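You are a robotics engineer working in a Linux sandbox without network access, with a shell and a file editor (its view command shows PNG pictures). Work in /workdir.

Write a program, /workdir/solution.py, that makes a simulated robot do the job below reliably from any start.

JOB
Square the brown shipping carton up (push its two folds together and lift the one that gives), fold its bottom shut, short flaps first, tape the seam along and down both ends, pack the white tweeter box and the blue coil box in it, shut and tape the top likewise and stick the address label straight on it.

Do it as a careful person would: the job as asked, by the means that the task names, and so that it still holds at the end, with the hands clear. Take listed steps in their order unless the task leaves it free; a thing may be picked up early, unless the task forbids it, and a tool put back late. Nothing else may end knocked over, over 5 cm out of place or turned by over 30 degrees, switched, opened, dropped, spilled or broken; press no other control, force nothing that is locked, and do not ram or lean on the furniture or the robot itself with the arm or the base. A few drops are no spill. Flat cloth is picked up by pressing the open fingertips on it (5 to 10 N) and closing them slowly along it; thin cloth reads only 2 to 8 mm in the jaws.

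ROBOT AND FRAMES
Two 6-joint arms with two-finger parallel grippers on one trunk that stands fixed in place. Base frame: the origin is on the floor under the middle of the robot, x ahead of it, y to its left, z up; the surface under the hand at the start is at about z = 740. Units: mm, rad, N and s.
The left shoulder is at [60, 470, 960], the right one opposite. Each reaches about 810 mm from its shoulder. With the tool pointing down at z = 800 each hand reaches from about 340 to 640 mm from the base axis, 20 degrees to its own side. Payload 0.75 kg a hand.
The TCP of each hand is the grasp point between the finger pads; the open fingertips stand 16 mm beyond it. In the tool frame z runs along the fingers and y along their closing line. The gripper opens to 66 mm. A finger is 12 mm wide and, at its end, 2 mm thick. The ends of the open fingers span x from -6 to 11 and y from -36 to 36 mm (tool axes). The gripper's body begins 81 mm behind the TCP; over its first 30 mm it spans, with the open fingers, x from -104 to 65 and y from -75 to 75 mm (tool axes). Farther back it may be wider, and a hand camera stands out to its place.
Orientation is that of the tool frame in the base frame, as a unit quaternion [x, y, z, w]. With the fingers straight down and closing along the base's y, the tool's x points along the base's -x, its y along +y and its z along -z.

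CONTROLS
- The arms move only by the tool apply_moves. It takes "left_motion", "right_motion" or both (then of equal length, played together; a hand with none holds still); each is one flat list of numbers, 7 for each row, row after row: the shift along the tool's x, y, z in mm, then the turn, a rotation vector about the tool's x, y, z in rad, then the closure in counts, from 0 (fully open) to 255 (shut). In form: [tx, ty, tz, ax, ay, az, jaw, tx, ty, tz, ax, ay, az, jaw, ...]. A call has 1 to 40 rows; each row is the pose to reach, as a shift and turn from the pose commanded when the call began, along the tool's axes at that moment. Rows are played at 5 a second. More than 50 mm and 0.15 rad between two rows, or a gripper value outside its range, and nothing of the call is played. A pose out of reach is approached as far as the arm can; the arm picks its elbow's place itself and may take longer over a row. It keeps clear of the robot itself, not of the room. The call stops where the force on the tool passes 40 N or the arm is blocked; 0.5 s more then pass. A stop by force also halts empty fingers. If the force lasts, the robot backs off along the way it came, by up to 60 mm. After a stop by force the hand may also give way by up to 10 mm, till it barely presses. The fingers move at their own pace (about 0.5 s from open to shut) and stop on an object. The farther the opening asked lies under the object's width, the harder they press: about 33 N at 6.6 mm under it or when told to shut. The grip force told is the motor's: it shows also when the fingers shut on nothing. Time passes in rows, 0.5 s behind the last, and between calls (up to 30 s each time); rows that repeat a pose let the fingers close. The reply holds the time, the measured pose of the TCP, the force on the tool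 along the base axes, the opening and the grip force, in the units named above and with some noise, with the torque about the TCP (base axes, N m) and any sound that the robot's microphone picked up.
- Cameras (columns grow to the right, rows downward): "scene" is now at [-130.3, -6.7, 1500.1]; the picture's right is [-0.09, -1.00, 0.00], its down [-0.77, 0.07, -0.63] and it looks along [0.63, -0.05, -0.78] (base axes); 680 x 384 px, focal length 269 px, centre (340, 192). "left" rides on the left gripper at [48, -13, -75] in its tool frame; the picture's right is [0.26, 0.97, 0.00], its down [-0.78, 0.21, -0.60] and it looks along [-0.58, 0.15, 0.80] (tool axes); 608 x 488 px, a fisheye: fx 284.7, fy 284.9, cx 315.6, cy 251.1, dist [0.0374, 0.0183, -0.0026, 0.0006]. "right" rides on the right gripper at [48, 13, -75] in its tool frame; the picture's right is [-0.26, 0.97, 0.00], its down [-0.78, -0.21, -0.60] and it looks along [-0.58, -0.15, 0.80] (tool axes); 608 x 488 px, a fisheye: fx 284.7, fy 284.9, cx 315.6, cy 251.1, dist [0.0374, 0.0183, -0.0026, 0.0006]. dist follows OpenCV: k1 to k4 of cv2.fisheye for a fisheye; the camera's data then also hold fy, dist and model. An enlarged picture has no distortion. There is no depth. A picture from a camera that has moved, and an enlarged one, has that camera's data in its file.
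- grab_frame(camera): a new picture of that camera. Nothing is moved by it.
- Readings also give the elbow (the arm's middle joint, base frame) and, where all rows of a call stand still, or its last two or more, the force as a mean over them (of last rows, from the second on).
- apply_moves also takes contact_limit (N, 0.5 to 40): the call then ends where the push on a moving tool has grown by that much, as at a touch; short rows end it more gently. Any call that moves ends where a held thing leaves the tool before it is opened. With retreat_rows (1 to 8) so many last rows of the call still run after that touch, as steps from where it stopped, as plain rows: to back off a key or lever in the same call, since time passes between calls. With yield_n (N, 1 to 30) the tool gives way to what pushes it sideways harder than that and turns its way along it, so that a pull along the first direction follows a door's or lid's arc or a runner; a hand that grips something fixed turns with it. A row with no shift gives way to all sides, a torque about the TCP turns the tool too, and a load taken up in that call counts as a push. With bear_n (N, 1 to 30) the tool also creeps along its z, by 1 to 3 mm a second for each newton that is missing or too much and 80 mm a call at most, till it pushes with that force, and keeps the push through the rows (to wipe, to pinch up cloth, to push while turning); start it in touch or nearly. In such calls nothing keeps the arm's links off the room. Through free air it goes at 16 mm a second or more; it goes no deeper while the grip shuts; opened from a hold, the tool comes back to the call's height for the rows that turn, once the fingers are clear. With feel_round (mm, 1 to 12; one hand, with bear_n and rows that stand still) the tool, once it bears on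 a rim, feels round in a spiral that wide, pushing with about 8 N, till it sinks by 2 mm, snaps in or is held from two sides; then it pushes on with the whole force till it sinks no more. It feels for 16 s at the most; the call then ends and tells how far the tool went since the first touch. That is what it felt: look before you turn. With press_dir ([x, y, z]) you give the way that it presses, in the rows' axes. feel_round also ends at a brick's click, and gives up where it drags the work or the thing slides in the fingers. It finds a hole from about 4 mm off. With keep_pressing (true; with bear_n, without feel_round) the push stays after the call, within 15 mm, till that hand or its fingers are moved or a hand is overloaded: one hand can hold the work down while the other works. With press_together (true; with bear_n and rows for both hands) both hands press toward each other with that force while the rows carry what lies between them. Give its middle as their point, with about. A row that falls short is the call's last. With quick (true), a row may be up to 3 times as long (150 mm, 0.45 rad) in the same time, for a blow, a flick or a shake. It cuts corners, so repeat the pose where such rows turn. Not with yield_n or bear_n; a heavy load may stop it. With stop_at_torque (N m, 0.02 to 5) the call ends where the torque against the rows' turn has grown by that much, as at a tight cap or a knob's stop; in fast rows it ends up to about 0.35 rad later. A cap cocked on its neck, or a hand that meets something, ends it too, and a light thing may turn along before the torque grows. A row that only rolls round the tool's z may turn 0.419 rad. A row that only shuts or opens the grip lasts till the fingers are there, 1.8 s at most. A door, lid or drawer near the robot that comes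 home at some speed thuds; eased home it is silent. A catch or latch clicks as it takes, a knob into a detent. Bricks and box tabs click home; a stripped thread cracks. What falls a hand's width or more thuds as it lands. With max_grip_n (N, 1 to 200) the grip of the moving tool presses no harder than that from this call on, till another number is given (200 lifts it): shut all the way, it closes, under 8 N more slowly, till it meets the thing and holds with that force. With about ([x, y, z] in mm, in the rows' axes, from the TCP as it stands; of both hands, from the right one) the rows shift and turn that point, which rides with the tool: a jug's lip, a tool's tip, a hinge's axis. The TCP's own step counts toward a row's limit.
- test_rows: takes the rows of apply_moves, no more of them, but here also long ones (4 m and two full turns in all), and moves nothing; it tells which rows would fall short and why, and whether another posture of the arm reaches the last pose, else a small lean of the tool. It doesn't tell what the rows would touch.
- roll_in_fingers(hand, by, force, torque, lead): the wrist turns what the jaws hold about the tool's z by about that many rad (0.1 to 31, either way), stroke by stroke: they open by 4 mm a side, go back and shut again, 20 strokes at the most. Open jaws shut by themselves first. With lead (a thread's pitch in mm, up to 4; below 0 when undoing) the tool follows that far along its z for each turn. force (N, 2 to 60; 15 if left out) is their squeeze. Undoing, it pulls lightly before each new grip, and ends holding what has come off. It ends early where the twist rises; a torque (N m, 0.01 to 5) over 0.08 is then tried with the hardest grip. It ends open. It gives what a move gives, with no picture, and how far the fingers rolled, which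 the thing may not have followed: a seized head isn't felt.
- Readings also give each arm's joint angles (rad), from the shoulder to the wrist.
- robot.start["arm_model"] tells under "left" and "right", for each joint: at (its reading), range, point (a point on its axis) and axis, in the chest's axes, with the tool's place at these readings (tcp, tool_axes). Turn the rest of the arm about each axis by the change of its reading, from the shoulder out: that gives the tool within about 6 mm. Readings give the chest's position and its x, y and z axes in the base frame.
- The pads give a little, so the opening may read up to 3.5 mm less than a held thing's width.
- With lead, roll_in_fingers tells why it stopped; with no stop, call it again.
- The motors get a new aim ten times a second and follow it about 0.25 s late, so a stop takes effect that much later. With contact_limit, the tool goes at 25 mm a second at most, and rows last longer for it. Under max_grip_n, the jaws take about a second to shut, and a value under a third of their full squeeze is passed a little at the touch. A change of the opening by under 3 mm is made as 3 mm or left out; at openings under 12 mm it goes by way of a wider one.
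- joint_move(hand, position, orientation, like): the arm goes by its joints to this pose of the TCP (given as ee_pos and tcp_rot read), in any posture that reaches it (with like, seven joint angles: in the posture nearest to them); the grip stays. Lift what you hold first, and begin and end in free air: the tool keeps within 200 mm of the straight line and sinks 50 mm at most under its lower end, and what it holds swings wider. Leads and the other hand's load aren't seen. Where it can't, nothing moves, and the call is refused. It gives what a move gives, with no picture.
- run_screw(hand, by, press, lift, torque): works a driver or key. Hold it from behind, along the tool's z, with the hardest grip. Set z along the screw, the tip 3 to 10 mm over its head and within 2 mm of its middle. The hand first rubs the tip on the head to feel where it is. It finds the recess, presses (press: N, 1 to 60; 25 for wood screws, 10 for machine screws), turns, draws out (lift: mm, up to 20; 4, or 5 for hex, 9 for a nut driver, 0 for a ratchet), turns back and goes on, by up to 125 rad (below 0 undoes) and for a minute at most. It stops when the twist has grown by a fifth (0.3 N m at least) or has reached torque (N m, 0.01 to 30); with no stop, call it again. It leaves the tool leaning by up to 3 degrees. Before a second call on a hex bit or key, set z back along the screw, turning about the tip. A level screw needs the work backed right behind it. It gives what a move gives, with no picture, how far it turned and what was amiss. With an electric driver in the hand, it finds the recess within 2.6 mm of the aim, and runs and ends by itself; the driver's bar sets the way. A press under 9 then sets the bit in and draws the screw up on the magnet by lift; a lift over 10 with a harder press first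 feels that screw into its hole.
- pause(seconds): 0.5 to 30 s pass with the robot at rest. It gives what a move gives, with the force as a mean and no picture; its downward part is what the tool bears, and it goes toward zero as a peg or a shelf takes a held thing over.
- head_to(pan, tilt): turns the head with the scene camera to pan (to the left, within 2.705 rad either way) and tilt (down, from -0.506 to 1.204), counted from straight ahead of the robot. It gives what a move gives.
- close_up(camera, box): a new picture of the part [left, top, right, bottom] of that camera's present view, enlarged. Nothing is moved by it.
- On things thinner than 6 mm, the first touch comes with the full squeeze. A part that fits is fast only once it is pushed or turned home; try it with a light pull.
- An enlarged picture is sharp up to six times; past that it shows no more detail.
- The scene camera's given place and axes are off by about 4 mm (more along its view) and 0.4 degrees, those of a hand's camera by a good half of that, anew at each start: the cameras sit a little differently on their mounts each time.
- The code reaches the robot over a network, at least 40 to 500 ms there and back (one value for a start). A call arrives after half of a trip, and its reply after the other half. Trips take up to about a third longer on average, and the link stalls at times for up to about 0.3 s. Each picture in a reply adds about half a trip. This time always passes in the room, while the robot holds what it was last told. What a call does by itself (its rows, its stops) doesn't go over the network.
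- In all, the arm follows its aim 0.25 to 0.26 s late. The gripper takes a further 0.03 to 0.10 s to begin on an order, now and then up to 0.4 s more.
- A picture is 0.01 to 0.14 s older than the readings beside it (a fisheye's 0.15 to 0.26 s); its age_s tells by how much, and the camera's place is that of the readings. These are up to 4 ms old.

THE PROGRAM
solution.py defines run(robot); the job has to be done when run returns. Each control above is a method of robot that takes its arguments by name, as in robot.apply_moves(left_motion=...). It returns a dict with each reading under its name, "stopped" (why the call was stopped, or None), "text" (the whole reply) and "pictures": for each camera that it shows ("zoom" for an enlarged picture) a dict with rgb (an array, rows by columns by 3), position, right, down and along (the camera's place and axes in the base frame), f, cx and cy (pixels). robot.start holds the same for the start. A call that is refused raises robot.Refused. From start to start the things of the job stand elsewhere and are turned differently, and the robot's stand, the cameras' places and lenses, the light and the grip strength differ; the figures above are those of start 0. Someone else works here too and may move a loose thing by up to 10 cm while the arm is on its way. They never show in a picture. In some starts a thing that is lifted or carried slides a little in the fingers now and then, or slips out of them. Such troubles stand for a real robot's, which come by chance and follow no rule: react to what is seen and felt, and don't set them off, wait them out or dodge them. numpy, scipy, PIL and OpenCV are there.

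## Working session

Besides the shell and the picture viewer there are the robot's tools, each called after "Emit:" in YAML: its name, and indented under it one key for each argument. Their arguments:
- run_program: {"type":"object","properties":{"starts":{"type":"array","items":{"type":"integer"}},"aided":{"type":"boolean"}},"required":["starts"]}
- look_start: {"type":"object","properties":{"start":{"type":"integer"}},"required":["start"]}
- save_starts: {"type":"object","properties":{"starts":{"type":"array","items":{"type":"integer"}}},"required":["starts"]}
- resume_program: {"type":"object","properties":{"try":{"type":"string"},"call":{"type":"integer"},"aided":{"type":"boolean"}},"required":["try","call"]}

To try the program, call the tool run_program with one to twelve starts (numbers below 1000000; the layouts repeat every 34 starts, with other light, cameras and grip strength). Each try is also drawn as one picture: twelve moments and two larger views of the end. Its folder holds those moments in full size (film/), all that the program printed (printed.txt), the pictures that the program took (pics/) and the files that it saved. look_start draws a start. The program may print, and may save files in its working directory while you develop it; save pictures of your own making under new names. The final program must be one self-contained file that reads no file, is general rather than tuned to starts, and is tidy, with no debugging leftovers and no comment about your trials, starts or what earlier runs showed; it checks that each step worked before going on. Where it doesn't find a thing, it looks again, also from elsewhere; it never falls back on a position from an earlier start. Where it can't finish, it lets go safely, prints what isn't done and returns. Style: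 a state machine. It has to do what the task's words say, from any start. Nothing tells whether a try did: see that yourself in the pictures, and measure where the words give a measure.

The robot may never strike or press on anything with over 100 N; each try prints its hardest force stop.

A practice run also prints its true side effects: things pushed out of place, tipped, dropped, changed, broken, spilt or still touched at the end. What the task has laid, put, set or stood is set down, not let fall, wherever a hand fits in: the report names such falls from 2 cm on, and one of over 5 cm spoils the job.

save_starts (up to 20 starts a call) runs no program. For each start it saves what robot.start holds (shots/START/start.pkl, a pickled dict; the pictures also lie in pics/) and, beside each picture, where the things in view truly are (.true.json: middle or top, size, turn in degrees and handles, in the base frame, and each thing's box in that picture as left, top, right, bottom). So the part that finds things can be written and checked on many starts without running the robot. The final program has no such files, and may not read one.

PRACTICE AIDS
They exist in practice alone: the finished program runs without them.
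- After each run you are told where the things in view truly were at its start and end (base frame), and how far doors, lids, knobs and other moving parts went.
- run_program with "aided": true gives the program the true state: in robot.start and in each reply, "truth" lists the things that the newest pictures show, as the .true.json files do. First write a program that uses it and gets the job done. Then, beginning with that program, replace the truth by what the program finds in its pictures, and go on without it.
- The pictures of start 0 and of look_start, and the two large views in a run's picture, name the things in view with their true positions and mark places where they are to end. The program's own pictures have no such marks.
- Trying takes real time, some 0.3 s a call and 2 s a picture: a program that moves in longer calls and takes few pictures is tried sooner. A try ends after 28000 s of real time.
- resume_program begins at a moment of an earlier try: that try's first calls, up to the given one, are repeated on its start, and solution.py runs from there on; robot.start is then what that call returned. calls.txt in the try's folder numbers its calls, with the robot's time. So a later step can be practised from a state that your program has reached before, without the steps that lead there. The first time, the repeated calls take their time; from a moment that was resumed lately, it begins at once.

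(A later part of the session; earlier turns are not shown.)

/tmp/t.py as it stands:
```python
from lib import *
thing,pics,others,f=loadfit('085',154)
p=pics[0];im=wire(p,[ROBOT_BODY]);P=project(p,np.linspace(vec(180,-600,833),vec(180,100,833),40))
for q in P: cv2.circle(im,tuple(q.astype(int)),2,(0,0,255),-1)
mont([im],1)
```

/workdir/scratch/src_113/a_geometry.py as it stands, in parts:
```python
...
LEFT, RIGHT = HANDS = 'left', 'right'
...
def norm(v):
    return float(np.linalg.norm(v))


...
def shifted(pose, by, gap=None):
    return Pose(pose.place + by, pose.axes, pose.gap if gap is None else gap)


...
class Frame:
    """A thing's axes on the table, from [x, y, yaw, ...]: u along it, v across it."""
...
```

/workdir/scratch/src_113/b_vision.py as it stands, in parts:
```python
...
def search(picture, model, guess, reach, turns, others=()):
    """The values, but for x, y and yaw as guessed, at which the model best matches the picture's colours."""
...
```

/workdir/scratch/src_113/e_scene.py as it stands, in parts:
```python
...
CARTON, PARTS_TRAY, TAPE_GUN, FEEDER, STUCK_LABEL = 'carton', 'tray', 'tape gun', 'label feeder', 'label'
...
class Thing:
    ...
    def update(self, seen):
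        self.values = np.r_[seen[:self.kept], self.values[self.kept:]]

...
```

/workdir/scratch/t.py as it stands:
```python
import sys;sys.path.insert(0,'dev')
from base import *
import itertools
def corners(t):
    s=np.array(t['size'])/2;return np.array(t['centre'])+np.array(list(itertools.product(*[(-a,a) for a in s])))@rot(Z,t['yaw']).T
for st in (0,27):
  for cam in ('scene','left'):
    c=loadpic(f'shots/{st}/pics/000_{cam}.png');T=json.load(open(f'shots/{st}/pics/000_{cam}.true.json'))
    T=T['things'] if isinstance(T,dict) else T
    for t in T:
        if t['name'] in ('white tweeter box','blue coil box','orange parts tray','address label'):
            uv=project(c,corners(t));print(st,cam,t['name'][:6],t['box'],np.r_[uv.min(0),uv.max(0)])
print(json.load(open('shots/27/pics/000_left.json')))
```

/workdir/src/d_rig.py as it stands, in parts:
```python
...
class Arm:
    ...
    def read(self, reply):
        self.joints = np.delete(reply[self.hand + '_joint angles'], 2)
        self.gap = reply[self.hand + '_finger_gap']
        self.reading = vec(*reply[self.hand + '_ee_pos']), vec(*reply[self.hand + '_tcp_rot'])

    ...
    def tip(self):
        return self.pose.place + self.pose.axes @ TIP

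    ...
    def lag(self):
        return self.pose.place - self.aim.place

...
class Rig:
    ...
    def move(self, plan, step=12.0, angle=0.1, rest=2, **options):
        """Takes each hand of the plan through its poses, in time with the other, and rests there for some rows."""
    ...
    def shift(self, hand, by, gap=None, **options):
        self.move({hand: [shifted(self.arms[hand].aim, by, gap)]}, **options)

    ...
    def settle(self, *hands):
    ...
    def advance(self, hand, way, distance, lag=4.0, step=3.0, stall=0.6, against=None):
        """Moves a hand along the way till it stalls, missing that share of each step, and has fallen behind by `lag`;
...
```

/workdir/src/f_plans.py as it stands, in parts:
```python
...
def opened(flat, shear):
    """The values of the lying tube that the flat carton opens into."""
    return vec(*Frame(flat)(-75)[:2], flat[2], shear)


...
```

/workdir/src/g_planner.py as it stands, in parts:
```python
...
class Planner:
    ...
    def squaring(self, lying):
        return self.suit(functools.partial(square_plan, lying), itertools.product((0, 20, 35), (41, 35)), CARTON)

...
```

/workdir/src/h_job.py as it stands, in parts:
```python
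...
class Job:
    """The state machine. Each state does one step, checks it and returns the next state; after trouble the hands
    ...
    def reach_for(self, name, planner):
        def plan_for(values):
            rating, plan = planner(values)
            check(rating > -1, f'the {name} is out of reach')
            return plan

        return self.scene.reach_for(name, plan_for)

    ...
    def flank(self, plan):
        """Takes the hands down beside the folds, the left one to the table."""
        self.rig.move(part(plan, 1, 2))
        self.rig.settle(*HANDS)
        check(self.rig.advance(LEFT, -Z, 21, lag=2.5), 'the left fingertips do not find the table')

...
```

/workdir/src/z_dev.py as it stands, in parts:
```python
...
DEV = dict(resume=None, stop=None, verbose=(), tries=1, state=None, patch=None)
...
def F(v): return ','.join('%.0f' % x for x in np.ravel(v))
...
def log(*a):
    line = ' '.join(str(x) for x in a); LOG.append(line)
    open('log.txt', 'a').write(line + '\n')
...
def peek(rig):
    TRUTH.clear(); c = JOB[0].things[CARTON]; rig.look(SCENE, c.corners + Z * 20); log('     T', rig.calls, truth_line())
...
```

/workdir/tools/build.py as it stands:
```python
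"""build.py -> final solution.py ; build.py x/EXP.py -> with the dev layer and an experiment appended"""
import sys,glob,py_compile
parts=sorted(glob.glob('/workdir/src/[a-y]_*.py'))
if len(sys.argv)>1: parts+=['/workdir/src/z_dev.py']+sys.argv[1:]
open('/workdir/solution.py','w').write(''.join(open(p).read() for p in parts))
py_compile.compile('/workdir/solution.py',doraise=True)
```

```bash
cd /workdir; for r in runs/119_* runs/112_*; do echo $r; sed -n '/STATE push_open/,/STATE overbend/p' $r/log.txt | grep -v "^  see" | sed -n '/adv/,$p' | head -12 | cut -c1-110 | tail -n +2 | awk 'NR==1 || /adv/ || /STATE/ || prev ~ /adv/ || prev ~ /STATE raise/ {print} {prev=$0}'; done
```

```text
runs/119_start69
  adv 149 15.0 r 517,-448,747 lag -1,1,5 F-12,0,14
  m 150 r 514,-449,753 lag -4,1,-1 g66 F4,-0,-9
  adv 161 21.0 r 511,-435,757 lag 6,-16,3 F21,-12,-8
  m 162 r 509,-430,787 lag 7,-17,6 g66 F21,-13,-5
STATE raise_fold 162 t=336
  m 163 r 457,-311,903 lag 4,-6,3 g66 F18,-1,0
STATE overbend 164 t=0
runs/119_start70
  adv 120 15.0 r 458,-488,747 lag 0,0,5 F-9,-0,14
  m 121 r 457,-487,751 lag -1,1,-3 g66 F1,-1,-10
  adv 132 24.0 r 457,-468,754 lag 3,-16,1 F15,-17,-7
  m 133 r 457,-464,783 lag 3,-19,2 g66 F13,-17,-7
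STATE raise_fold 133 t=270
  m 134 r 445,-336,902 lag -1,-5,1 g66 F-4,-4,-5
STATE overbend 135 t=0
runs/119_start73
  adv 144 15.0 r 554,-422,749 lag 1,-1,7 F-17,-2,14
  m 145 r 555,-422,757 lag 2,-1,1 g66 F11,0,-7
  adv 156 24.0 r 542,-408,760 lag 6,-18,4 F22,-9,-6
  m 157 r 543,-406,789 lag 9,-22,6 g66 F24,-10,-5
STATE raise_fold 157 t=295
  ! 158 stopped in row 19 (right hand): the force on the tool passed its limit at 40 N (the readings are from 
runs/119_start76
  adv 121 12.0 r 463,-466,750 lag -1,-1,5 F-5,-1,15
  m 122 r 461,-466,758 lag -3,-0,1 g66 F0,-0,-10
  adv 132 24.0 r 461,-447,759 lag 5,-16,2 F18,-14,-8
  m 133 r 461,-442,788 lag 6,-18,4 g66 F17,-15,-5
STATE raise_fold 133 t=265
  m 134 r 436,-320,903 lag 3,-9,2 g66 F3,-7,-7
STATE overbend 135 t=0
runs/119_start79
  adv 155 14.294943207359125 r 440,-491,747 lag -1,-0,4 F-9,-1,14
  m 156 r 438,-491,749 lag -3,-0,-4 g66 F12,-2,-8
  adv 166 21.0 r 441,-474,755 lag 6,-16,1 F17,-15,-7
  m 167 r 439,-469,783 lag 5,-17,2 g66 F15,-16,-4
STATE raise_fold 167 t=308
  m 168 r 413,-340,903 lag 3,-3,2 g66 F4,-3,-4
STATE overbend 169 t=0
runs/119_start80
  adv 207 16.120908681041094 r 400,-482,748 lag 1,-1,7 F-10,0,20
  m 208 r 401,-480,757 lag 1,1,2 g66 F2,-0,-10
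  adv 218 21.0 r 401,-466,757 lag 7,-17,3 F17,-22,-8
  m 219 r 403,-463,785 lag 9,-21,3 g66 F15,-24,-4
STATE raise_fold 219 t=410
  m 220 r 378,-332,903 lag 2,-6,2 g66 F-6,-8,-6
STATE overbend 221 t=0
runs/119_start81
  adv 140 15.481815114057756 r 341,-502,747 lag 4,1,6 F-9,-1,27
  m 141 r 343,-503,757 lag 6,0,3 g66 F2,-1,-11
  adv 153 24.0 r 345,-484,758 lag 8,-17,3 F12,-26,-7
  m 154 r 347,-479,788 lag 10,-18,6 g66 F12,-26,-3
STATE raise_fold 154 t=283
  m 155 r 337,-350,903 lag 3,-4,3 g66 F-10,-6,-2
STATE overbend 156 t=0
runs/119_start86
  adv 144 11.863478745569232 r 351,-507,748 lag 2,-1,3 F-3,-1,18
  m 145 r 348,-506,752 lag -1,0,-3 g66 F1,-1,-10
  adv 156 27.0 r 355,-487,756 lag 5,-20,1 F7,-28,-7
  m 157 r 356,-481,784 lag 5,-20,2 g66 F2,-27,-5
STATE raise_fold 157 t=312
  m 158 r 355,-359,901 lag 2,-11,1 g66 F-6,-13,7
STATE overbend 159 t=0
runs/119_start92
  adv 193 9.0 r 485,-433,749 lag -1,1,1 F-1,-0,12
  m 194 r 485,-433,750 lag -1,1,-6 g66 F14,1,-8
  adv 204 24.0 r 481,-417,758 lag 6,-17,3 F19,-11,-7
  m 205 r 478,-413,787 lag 6,-20,4 g66 F20,-13,-4
STATE raise_fold 205 t=474
  m 206 r 438,-296,900 lag 3,-10,-0 g66 F6,-6,-7
STATE overbend 207 t=0
runs/119_start93
  adv 127 12.88561217064739 r 342,-528,748 lag 3,-1,4 F-11,3,18
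  m 128 r 341,-528,754 lag 2,-0,-2 g66 F3,-1,-9
  adv 139 24.0 r 345,-507,757 lag 5,-15,2 F11,-25,-7
  m 140 r 345,-502,785 lag 5,-17,3 g66 F7,-25,-5
STATE raise_fold 140 t=295
  m 141 r 345,-374,900 lag 0,-4,-0 g66 F-6,-5,1
STATE overbend 142 t=0
runs/119_start96
  adv 149 13.455778556623732 r 371,-500,748 lag 1,0,4 F-10,1,21
  m 150 r 369,-500,750 lag -1,1,-4 g66 F5,-2,-9
  adv 160 24.0 r 374,-482,758 lag 7,-17,3 F12,-22,-7
  m 161 r 374,-476,787 lag 8,-18,6 g66 F10,-22,-4
STATE raise_fold 161 t=324
  m 162 r 357,-346,905 lag 2,-2,4 g66 F-1,-4,-5
STATE overbend 163 t=0
runs/119_start99
  adv 121 11.724070920866547 r 402,-504,748 lag -0,3,3 F-6,-0,18
  m 122 r 401,-502,751 lag -2,4,-4 g66 F10,-3,-9
  adv 133 24.0 r 407,-487,759 lag 8,-16,4 F15,-19,-6
  m 134 r 404,-483,787 lag 5,-19,5 g66 F13,-21,-3
STATE raise_fold 134 t=322
  m 135 r 389,-360,903 lag 3,-10,3 g66 F3,-6,-6
STATE overbend 136 t=0
runs/112_start34
  adv 121 15.238355397183165 r 419,-498,748 lag 1,-0,6 F-15,1,19
  m 122 r 422,-499,758 lag 4,-2,4 g66 F7,-1,-9
  adv 132 24.0 r 415,-479,758 lag 6,-17,3 F18,-16,-6
  m 133 r 413,-477,787 lag 6,-21,5 g66 F19,-23,-3
STATE raise_fold 133 t=256
  m 134 r 381,-348,903 lag 3,-3,3 g66 F4,-2,-6
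STATE overbend 135 t=0
runs/112_start37
  adv 121 12.0 r 472,-488,750 lag 0,1,5 F-14,1,14
  m 122 r 472,-488,752 lag -0,1,-4 g66 F-3,1,-9
  adv 132 21.0 r 466,-474,762 lag 6,-15,6 F19,-13,-6
  m 133 r 464,-469,789 lag 6,-17,6 g66 F20,-13,-4
STATE raise_fold 133 t=248
  m 134 r 417,-346,906 lag 1,-4,5 g66 F13,0,-2
STATE overbend 135 t=0
runs/112_start40
  adv 146 11.608731349436836 r 442,-491,747 lag -1,1,2 F-6,-1,12
  m 147 r 440,-490,750 lag -2,2,-4 g66 F12,-3,-8
  adv 167 None r 434,-439,757 lag 4,-6,3 F15,-5,-8
  m 168 l 360,-152,759 lag -1,-3,6 g12 F-2,9,-4 r 434,-438,759 lag 0,1,2 g66 F0,1,-9
STATE find_carton 169 t=299
runs/112_start43
  adv 138 17.581052834573544 r 417,-460,744 lag -1,0,4 F-13,-0,19
  m 139 r 416,-460,746 lag -2,1,-4 g66 F8,-2,-10
  adv 150 24.0 r 421,-444,755 lag 9,-19,4 F16,-20,-7
  m 151 r 419,-442,784 lag 8,-23,6 g66 F17,-23,-4
STATE raise_fold 151 t=274
  ! 152 stopped in row 18 (right hand): the force on the tool passed its limit at 40 N (the readings are from 
runs/112_start54
  adv 146 12.453840558401904 r 384,-499,749 lag 0,1,4 F-7,-2,20
  m 147 r 380,-497,752 lag -3,2,-4 g66 F6,-2,-10
  adv 159 24.0 r 386,-480,756 lag 4,-16,0 F11,-22,-7
  m 160 r 387,-475,786 lag 5,-18,3 g66 F7,-20,-5
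STATE raise_fold 160 t=335
  m 161 r 376,-348,901 lag 1,-5,1 g66 F-9,-5,-2
STATE overbend 162 t=0
runs/112_start55
  adv 149 13.792756602312688 r 399,-505,748 lag -0,1,5 F-10,0,19
  m 150 r 395,-504,750 lag -4,2,-5 g66 F3,-1,-10
  adv 161 21.0 r 402,-490,758 lag 7,-16,4 F14,-19,-7
  m 162 r 400,-486,787 lag 6,-19,5 g66 F14,-20,-4
STATE raise_fold 162 t=294
  m 163 r 376,-354,903 lag 2,-3,2 g66 F1,-2,-8
STATE overbend 164 t=0
runs/112_start57
  adv 124 12.806414094227572 r 420,-496,748 lag 3,0,4 F-6,1,12
  m 125 r 418,-496,754 lag 1,0,-2 g66 F3,-0,-8
  adv 137 24.0 r 416,-478,758 lag 4,-18,2 F17,-19,-7
  m 138 r 415,-473,786 lag 4,-19,4 g66 F13,-19,-5
STATE raise_fold 138 t=313
  m 139 r 393,-346,901 lag -2,-5,0 g66 F0,-3,-7
STATE overbend 140 t=0
runs/112_start60
  adv 122 14.288852972661854 r 380,-498,748 lag 3,-1,6 F-7,-0,16
  m 123 r 382,-498,757 lag 4,-0,2 g66 F6,-0,-10
  adv 133 24.0 r 380,-483,757 lag 4,-21,1 F10,-25,-7
  m 134 r 383,-478,786 lag 7,-23,4 g66 F9,-25,-3
STATE raise_fold 134 t=258
  m 135 r 375,-351,901 lag 3,-11,1 g66 F-11,-11,0
STATE overbend 136 t=0
runs/112_start63
  adv 149 12.881328093337585 r 420,-488,748 lag -2,1,4 F-5,-1,16
  m 150 r 420,-487,751 lag -3,1,-4 g66 F8,-1,-9
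  adv 161 24.0 r 423,-469,758 lag 8,-16,3 F15,-17,-6
  m 162 r 421,-465,788 lag 7,-18,6 g66 F15,-19,-2
STATE raise_fold 162 t=288
  m 163 r 392,-339,903 lag 3,-4,3 g66 F2,-2,-6
STATE overbend 164 t=0
runs/112_start64
  adv 156 15.772109497542676 r 423,-497,745 lag -1,1,4 F-7,1,18
  m 157 r 420,-496,748 lag -3,2,-4 g66 F8,-2,-10
  adv 169 24.0 r 424,-482,755 lag 7,-19,3 F15,-21,-6
  m 170 r 424,-480,783 lag 8,-24,3 g66 F16,-24,-4
STATE raise_fold 170 t=327
  m 171 r 405,-364,916 lag 13,-20,15 g66 F1,-20,12
runs/112_start66
  adv 120 12.376333074080945 r 381,-497,748 lag -3,-0,4 F-1,-2,18
  m 121 r 378,-496,751 lag -5,1,-4 g66 F4,-2,-9
  adv 131 24.0 r 388,-478,758 lag 7,-17,3 F12,-22,-6
  m 132 r 387,-474,788 lag 7,-19,6 g66 F7,-21,-5
STATE raise_fold 132 t=252
  m 133 r 371,-348,902 lag 1,-7,2 g66 F-4,-9,-4
STATE overbend 134 t=0
runs/112_start67
  adv 123 14.741502401886235 r 385,-497,746 lag -2,1,4 F-9,-0,21
  m 124 r 381,-495,747 lag -6,3,-6 g66 F-0,-0,-9
  adv 136 24.0 r 392,-477,754 lag 7,-14,1 F14,-19,-9
  m 137 r 390,-472,783 lag 6,-17,3 g66 F13,-18,-5
STATE raise_fold 137 t=311
  m 138 r 378,-349,900 lag 3,-8,-0 g66 F-5,-8,-6
STATE overbend 139 t=0
```

```bash
cd /workdir; cat > scratch/pop1.py <<'E'
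import glob,re
for r in sorted(glob.glob('runs/1[01][0-9]_*')):
    try: L=open(r+'/log.txt').read().split('\n')
    except: continue
    i=[k for k,l in enumerate(L) if l.startswith('STATE push_open')]
    if not i: continue
    i=i[0]; seg=L[i:i+40]
    adv=[k for k,l in enumerate(seg) if l.startswith('  adv')]
    if len(adv)<3: continue
    def p(l):
        m=re.search(r' ([lr]) (-?\d+),(-?\d+),(\d+) lag (-?\d+),(-?\d+),(-?\d+)',l); return [int(x) for x in m.groups()[1:]]
    lt=p(seg[adv[0]]); t=p(seg[adv[1]]); b=p(seg[adv[2]-1]); e=p(seg[adv[2]])
    nxt=[l for l in seg[adv[2]:] if l.startswith('STATE')][:2]
    print(r[5:], 'L touch',lt[2],lt[5],'| R touch',t[2],t[5],'pre',b[2]-t[2],'lagz',b[5],'end',e[2]-t[2],'gone',seg[adv[2]].split()[2][:4], 'x',t[0], [n.split()[1] for n in nxt][-1:])
E
python3 scratch/pop1.py
```

```text
101_start0 L touch 742 5 | R touch 748 3 pre 9 lagz 2 end 10 gone 24.0 x 342 ['stand_up']
101_start22 L touch 743 3 | R touch 746 4 pre 7 lagz 0 end 9 gone 24.0 x 413 ['stand_up']
101_start3 L touch 741 7 | R touch 749 7 pre 6 lagz -1 end 10 gone 24.0 x 453 ['stand_up']
101_start9 L touch 744 4 | R touch 746 4 pre 7 lagz 0 end 8 gone 24.0 x 377 ['stand_up']
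102_start1 L touch 741 4 | R touch 747 2 pre 8 lagz 1 end 9 gone 24.0 x 379 ['push_open']
102_start11 L touch 746 9 | R touch 748 3 pre 8 lagz 1 end 7 gone None x 305 ['push_open']
102_start13 L touch 744 4 | R touch 748 6 pre 7 lagz 1 end 7 gone 30.0 x 321 ['stand_up']
102_start15 L touch 746 6 | R touch 748 3 pre 4 lagz 3 end 4 gone 6.0 x 321 ['push_open']
102_start19 L touch 745 8 | R touch 747 5 pre 7 lagz 0 end 7 gone 24.0 x 337 ['stand_up']
102_start28 L touch 744 7 | R touch 748 3 pre 6 lagz -1 end 6 gone 27.0 x 345 ['stand_up']
102_start5 L touch 743 3 | R touch 751 3 pre 6 lagz -1 end 8 gone 18.0 x 531 ['stand_up']
102_start6 L touch 746 6 | R touch 748 6 pre 7 lagz 1 end 7 gone 27.0 x 389 ['push_open']
102_start8 L touch 745 5 | R touch 750 2 pre 8 lagz 1 end 9 gone 27.0 x 420 ['stand_up']
106_start1 L touch 743 6 | R touch 747 5 pre 7 lagz -1 end 9 gone 21.0 x 449 ['overbend']
106_start14 L touch 742 5 | R touch 750 5 pre 7 lagz 0 end 8 gone 21.0 x 358 ['overbend']
106_start15 L touch 743 3 | R touch 748 6 pre 9 lagz 2 end 11 gone 24.0 x 382 ['overbend']
106_start19 L touch 744 7 | R touch 748 6 pre 5 lagz -2 end 7 gone 27.0 x 424 ['overbend']
106_start2 L touch 741 7 | R touch 746 7 pre 8 lagz 1 end 9 gone 24.0 x 465 ['overbend']
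106_start24 L touch 741 7 | R touch 749 4 pre 8 lagz 1 end 9 gone 21.0 x 503 ['overbend']
106_start25 L touch 750 4 | R touch 749 4 pre 9 lagz 2 end 9 gone 30.0 x 329 ['overbend']
106_start31 L touch 743 3 | R touch 748 0 pre 7 lagz 0 end 11 gone 24.0 x 392 ['overbend']
106_start5 L touch 742 2 | R touch 750 2 pre 9 lagz 2 end 11 gone 24.0 x 568 ['overbend']
108_start10 L touch 744 7 | R touch 749 6 pre 8 lagz 1 end 8 gone 24.0 x 406 ['overbend']
108_start11 L touch 745 5 | R touch 747 5 pre 8 lagz 1 end 10 gone 24.0 x 446 ['overbend']
108_start12 L touch 744 7 | R touch 748 4 pre 8 lagz 1 end 9 gone 24.0 x 402 ['overbend']
108_start14 L touch 743 9 | R touch 749 3 pre 7 lagz 0 end 9 gone 24.0 x 385 ['overbend']
108_start15 L touch 743 3 | R touch 748 3 pre 10 lagz 3 end 11 gone 27.0 x 378 ['overbend']
108_start16 L touch 742 5 | R touch 748 9 pre 2 lagz -5 end 10 gone 21.0 x 461 ['overbend']
108_start17 L touch 745 5 | R touch 746 5 pre 6 lagz -1 end 7 gone 24.0 x 398 ['overbend']
108_start18 L touch 744 1 | R touch 748 3 pre 7 lagz 0 end 8 gone 27.0 x 355 ['overbend']
108_start19 L touch 745 5 | R touch 747 5 pre 3 lagz -4 end 8 gone 27.0 x 445 ['overbend']
108_start31 L touch 744 4 | R touch 749 4 pre 8 lagz 2 end 10 gone 24.0 x 405 ['overbend']
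108_start6 L touch 741 4 | R touch 748 5 pre 8 lagz 1 end 10 gone 21.0 x 436 ['overbend']
108_start7 L touch 742 8 | R touch 750 5 pre 8 lagz 2 end 10 gone 21.0 x 464 ['overbend']
112_start34 L touch 743 3 | R touch 748 6 pre 3 lagz -3 end 10 gone 24.0 x 419 ['overbend']
112_start37 L touch 742 5 | R touch 750 5 pre 10 lagz 3 end 12 gone 21.0 x 472 ['overbend']
112_start40 L touch 751 5 | R touch 747 2 pre 3 lagz -4 end 10 gone None x 442 ['take_fold']
112_start43 L touch 744 3 | R touch 744 4 pre 6 lagz 0 end 11 gone 24.0 x 417 ['find_carton']
112_start54 L touch 742 5 | R touch 749 4 pre 6 lagz -1 end 7 gone 24.0 x 384 ['overbend']
112_start55 L touch 741 4 | R touch 748 5 pre 7 lagz 0 end 10 gone 21.0 x 399 ['overbend']
112_start57 L touch 746 2 | R touch 748 4 pre 7 lagz -1 end 10 gone 24.0 x 420 ['overbend']
112_start60 L touch 743 6 | R touch 748 6 pre 7 lagz 0 end 9 gone 24.0 x 380 ['overbend']
112_start63 L touch 741 4 | R touch 748 4 pre 7 lagz 0 end 10 gone 24.0 x 420 ['overbend']
112_start64 L touch 742 5 | R touch 745 4 pre 5 lagz -3 end 10 gone 24.0 x 423 ['find_carton']
112_start66 L touch 746 3 | R touch 748 4 pre 9 lagz 2 end 10 gone 24.0 x 381 ['overbend']
112_start67 L touch 745 5 | R touch 746 4 pre 4 lagz -3 end 8 gone 24.0 x 385 ['overbend']
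119_start69 L touch 741 7 | R touch 747 5 pre 8 lagz 1 end 10 gone 21.0 x 517 ['overbend']
119_start70 L touch 744 4 | R touch 747 5 pre 6 lagz -1 end 7 gone 24.0 x 458 ['overbend']
119_start73 L touch 742 5 | R touch 749 7 pre 1 lagz -6 end 11 gone 24.0 x 554 ['find_carton']
119_start76 L touch 743 3 | R touch 750 5 pre 5 lagz -2 end 9 gone 24.0 x 463 ['overbend']
119_start79 L touch 745 4 | R touch 747 4 pre 6 lagz -1 end 8 gone 21.0 x 440 ['overbend']
119_start80 L touch 742 8 | R touch 748 7 pre 6 lagz -1 end 9 gone 21.0 x 400 ['overbend']
119_start81 L touch 741 4 | R touch 747 6 pre 9 lagz 1 end 11 gone 24.0 x 341 ['overbend']
119_start86 L touch 745 5 | R touch 748 3 pre 7 lagz -1 end 8 gone 27.0 x 351 ['overbend']
119_start92 L touch 743 3 | R touch 749 1 pre 7 lagz 0 end 9 gone 24.0 x 485 ['overbend']
119_start93 L touch 744 4 | R touch 748 4 pre 8 lagz 1 end 9 gone 24.0 x 342 ['overbend']
119_start96 L touch 741 7 | R touch 748 4 pre 8 lagz 2 end 10 gone 24.0 x 371 ['overbend']
119_start99 L touch 745 8 | R touch 748 3 pre 7 lagz 0 end 11 gone 24.0 x 402 ['overbend']
```

```bash
cd /workdir; ls runs/119_start73 | grep -v "^fit\|^m[0-9]"; sed -n 140,160p runs/119_start73/calls.txt | cut -c1-300; cat tools/mock.py | head -60
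```

```text
calls.txt
film
film.png
log.txt
pics
printed.txt
solution.py
140 275.6 s apply_moves
141 276.6 s apply_moves
142 277.6 s apply_moves
143 278.6 s apply_moves
144 279.5 s apply_moves
145 280.9 s apply_moves
146 282.1 s apply_moves
147 283.3 s apply_moves
148 284.5 s apply_moves
149 285.5 s apply_moves
150 286.4 s apply_moves
151 287.4 s apply_moves
152 288.4 s apply_moves
153 289.4 s apply_moves
154 290.4 s apply_moves
155 291.4 s apply_moves
156 292.4 s apply_moves
157 294.9 s apply_moves
158 299.2 s apply_moves
159 300.4 s apply_moves
160 302.4 s apply_moves
"""kinematic dry run of solution.py: python3 tools/mock.py START..."""
import sys,pickle,runpy,json,os,glob,numpy as np
from scipy.spatial.transform import Rotation as Rot
G=runpy.run_path('/workdir/solution.py');forward,inverse,Pose,HANDS=[G[k] for k in ('forward','inverse','Pose','HANDS')]
class Mock:
    mock=True
    class Refused(Exception): pass
    def __init__(s,n):
        s.number=n;s.start=pickle.load(open(f'/workdir/shots/{n}/start.pkl','rb'));s.st=dict(s.start);s.n=0;s.rows=0;s.pics=0;s.st['stopped']=None
    def out(s): s.n+=1;return dict(s.st)
    def apply_moves(s,**k):
        for h in HANDS:
            if h+'_motion' in k:
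                r=np.array(k[h+'_motion']).reshape(-1,7);P=forward(h,np.delete(s.st[h+'_joint angles'],2));x=r[-1]
                assert len(r)<=40 and (r[:,6]>=0).all() and (r[:,6]<=255).all()
                assert np.linalg.norm(np.diff(np.vstack([[0]*3,r[:,:3]]),axis=0),axis=1).max()<50
                s.st[h+'_joint angles']=list(np.insert(inverse(h,Pose(P.place+P.axes@x[:3],P.axes@Rot.from_rotvec(x[3:6]).as_matrix())),2,0));s.st[h+'_finger_gap']=66*(1-x[6]/255)
        s.rows+=len(r);return s.out()
    def joint_move(s,**k): return s.out()
    def pause(s,**k): return s.out()
    head_to=pause
    def grab_frame(s,**k): s.pics+=1;return s.out()
    def close_up(s,**k): r=s.grab_frame();r['pictures']={'zoom':r['pictures']['scene']};return r
os.chdir('/workdir/scratch')
for n in (sys.argv[1:] if sys.argv[1]!='all' else range(34)):
    m=Mock(int(n));G['run'](m);print('mock',n,'calls',m.n,'rows',m.rows,'pics',m.pics)
```

```bash
cd /workdir; cat x/t.py | head -30; cat x/multi.py; grep -n "STATE push_open" runs/112_start43/log.txt runs/112_start64/log.txt runs/112_start40/log.txt
cat > x/pop.py <<'E'

def trial(job):
    self = job; rig = job.rig
    self.flank(self.reach_for(CARTON, lambda values: self.planner.squaring(opened(values, 0))))
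    frame, left, right = Frame(opened(self.carton, 0)), self.arms[LEFT], self.arms[RIGHT]
    rig.advance(RIGHT, -Z, 21, lag=2.5)
    floor = right.tip[2]
    rig.shift(RIGHT, Z * (right.lag[2] + 7)); rig.settle(RIGHT)
    home = right.aim
    for h in (3, 5, 11, 7, 9, 13):
        rig.quiet = 1
        rig.move({RIGHT: [shifted(home, Z * (h - 7))]})
        out = []
        for k in range(18):
            dz = np.clip(floor + h - right.tip[2], -3, 3) * 0.6 if -right.lag @ -frame.u < 3 else 0
            rig.shift(RIGHT, -frame.u * 3 + Z * dz, rest=1)
            out.append('%.1f/%.0f/%.1f' % (right.tip[2] - floor, right.lag @ frame.u, norm(right.tip - left.tip)))
            if right.lag @ frame.u > 15: break
        log('H', h, ' '.join(out), 'L', F(left.tip), F(left.lag)); peek(rig)
        a = right.aim
        rig.move({RIGHT: [shifted(a, Z * 24), shifted(a, Z * 27 - frame.u * 7)]}, step=4); log('  d %.1f' % norm(right.tip - left.tip), F(right.lag)); peek(rig)
        rig.move({RIGHT: [shifted(a, Z * 24), a, shifted(home, Z * (h - 7) - frame.u * 4)]}, step=4); peek(rig)
    raise Halt
def patch(job): Job.push_open = trial
DEV.update(marks={'119_start73/m125': {}, '112_start43/m119': {}, '112_start64/m137': {}}, state='trial')
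Job.trial = trial
E
```

```text
def run(robot):
    job = load(robot, '/workdir/runs/114_start57/m388.pkl'); JOB[:] = [job]; open('log.txt', 'w')
    rig = job.rig; job.entering = 'x'
    for arm in rig.arms.values(): arm.read(robot.start)
    for h in HANDS: rig.take_over(h); rig.arms[h].restart(0)
    def see(w):
        TRUTH.clear(); rig.look(SCENE, rig.arms[RIGHT].tip + np.array([[120, 250, 0], [-120, -80, -150]])); log(w, truth_line()[-42:], 'gap %.1f' % rig.arms[RIGHT].gap)
    see('start')
    rig.wait(5); see('wait')
    rig.grip(RIGHT, 5); see('open 5')
    rig.grip(RIGHT, 15); see('open 15')
    rig.grip(RIGHT, 40); see('open 40')
    rig.grip(RIGHT, 0); see('shut')
DEV.update(tries=1, stop=['stand_up2'], trace=['lay_over'], marks={'112_start57/m388': {}, '112_start55/m421': {}, '112_start66/m187': dict(stop=['take_gun'])})
runs/112_start43/log.txt:61:STATE push_open 118 t=0
runs/112_start64/log.txt:69:STATE push_open 136 t=0
runs/112_start40/log.txt:70:STATE push_open 131 t=0
```

```bash
cd /workdir; sed -i 's#112_start43/m119#112_start43/m118#; s#112_start64/m137#112_start64/m136#' x/pop.py; python3 tools/build.py x/pop.py; ls runs/112_start43/m118.pkl runs/112_start64/m136.pkl
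```

```text
runs/112_start43/m118.pkl
runs/112_start64/m136.pkl
```

Emit:
resume_program:
  try: "119_start73"
  call: 125
  aided: true

```text
start 73: the program ran to its end; ended at 414 s after 139 calls; force stops 0; side effects: ship tray was pushed out of place; picture: runs/120_start73/film.png
truly, at the start (base frame, mm): brown shipping carton middle [470.0, -226.0, 742.0], turned -53.0 degrees; white tweeter box middle [432.0, 103.0, 769.0], turned -88.0 degrees; brown shipping carton inside top [435.0, -253.0, 818.0], turned -53.0 degrees; blue coil box middle [438.0, 14.0, 765.0], turned -84.0 degrees; address label middle [584.0, 92.0, 815.0], turned -118.0 degrees; brown shipping carton left bottom flap middle [381.0, -249.0, 748.0], turned to 0.0 degrees (shut 90.0, open 0.0); orange parts tray middle [435.0, 59.0, 746.0], turned -86.0 degrees; brown shipping carton front bottom flap middle [399.0, -279.0, 742.0], turned to 0.0 degrees (shut 90.0, open 0.0); brown shipping carton left wall middle [449.0, -198.0, 748.0], turned to 2.0 degrees (shut 90.0, open 0.0); brown shipping carton back bottom flap middle [489.0, -400.0, 751.0], turned to 0.0 degrees (shut 90.0, open 0.0); brown shipping carton left top flap middle [517.0, -147.0, 748.0], turned to 0.0 degrees (shut 90.0, open 0.0); brown shipping carton front top flap middle [541.0, -173.0, 742.0], turned to 0.0 degrees (shut 90.0, open 0.0); brown shipping carton back wall middle [560.0, -346.0, 751.0], turned to 178.0 degrees (shut 90.0, open 0.0); label feeder middle [607.0, 79.0, 777.0], turned -118.0 degrees; brown shipping carton back top flap middle [631.0, -293.0, 751.0], turned to 0.0 degrees (shut 90.0, open 0.0)
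truly, at the end (base frame, mm): brown shipping carton middle [436.0, -206.0, 742.0], turned -62.0 degrees; white tweeter box middle [432.0, 155.0, 769.0], turned -88.0 degrees; brown shipping carton inside top [396.0, -227.0, 818.0], turned -62.0 degrees; blue coil box middle [438.0, 64.0, 765.0], turned -84.0 degrees; address label middle [584.0, 92.0, 815.0], turned -118.0 degrees; brown shipping carton left wall middle [419.0, -175.0, 748.0], turned to 2.0 degrees (shut 90.0, open 0.0); brown shipping carton back wall middle [506.0, -338.0, 751.0], turned to 178.0 degrees (shut 90.0, open 0.0); brown shipping carton left top flap middle [494.0, -135.0, 748.0], turned to 0.0 degrees (shut 90.0, open 0.0); brown shipping carton left bottom flap middle [344.0, -214.0, 748.0], turned to 0.0 degrees (shut 90.0, open 0.0); brown shipping carton back top flap middle [584.0, -297.0, 751.0], turned to 0.0 degrees (shut 90.0, open 0.0); brown shipping carton back bottom flap middle [427.0, -380.0, 751.0], turned to 0.0 degrees (shut 90.0, open 0.0); brown shipping carton front top flap middle [514.0, -164.0, 742.0], turned to 0.0 degrees (shut 90.0, open 0.0); brown shipping carton front bottom flap middle [357.0, -247.0, 742.0], turned to 0.0 degrees (shut 90.0, open 0.0); orange parts tray middle [435.0, 109.0, 746.0], turned -86.0 degrees; red tape gun middle [583.0, -654.0, 769.0], turned -2.0 degrees; label feeder middle [607.0, 79.0, 777.0], turned -118.0 degrees
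truly, parts that move: brown shipping carton left bottom flap turns from 90 (shut) to 0 (open) degrees: 0 at the start, 0 to 0 on the way, 0 at the end; brown shipping carton front bottom flap turns from 90 (shut) to 0 (open) degrees: 0 at the start, 0 to 0 on the way, 0 at the end; brown shipping carton left wall turns from 90 (shut) to 0 (open) degrees: 2 at the start, 2 to 9.6 on the way, 2 at the end; brown shipping carton back bottom flap turns from 90 (shut) to 0 (open) degrees: 0 at the start, 0 to 0 on the way, 0 at the end; brown shipping carton left top flap turns from 90 (shut) to 0 (open) degrees: 0 at the start, 0 to 0 on the way, 0 at the end; brown shipping carton front top flap turns from 90 (shut) to 0 (open) degrees: 0 at the start, 0 to 0 on the way, 0 at the end; brown shipping carton back wall turns from 90 (shut) to 0 (open) degrees: 178 at the start, 170.4 to 178 on the way, 178 at the end; brown shipping carton back top flap turns from 90 (shut) to 0 (open) degrees: 0 at the start, 0 to 0 on the way, 0 at the end
119_start73/m125 miss 0.7
calls 264
```

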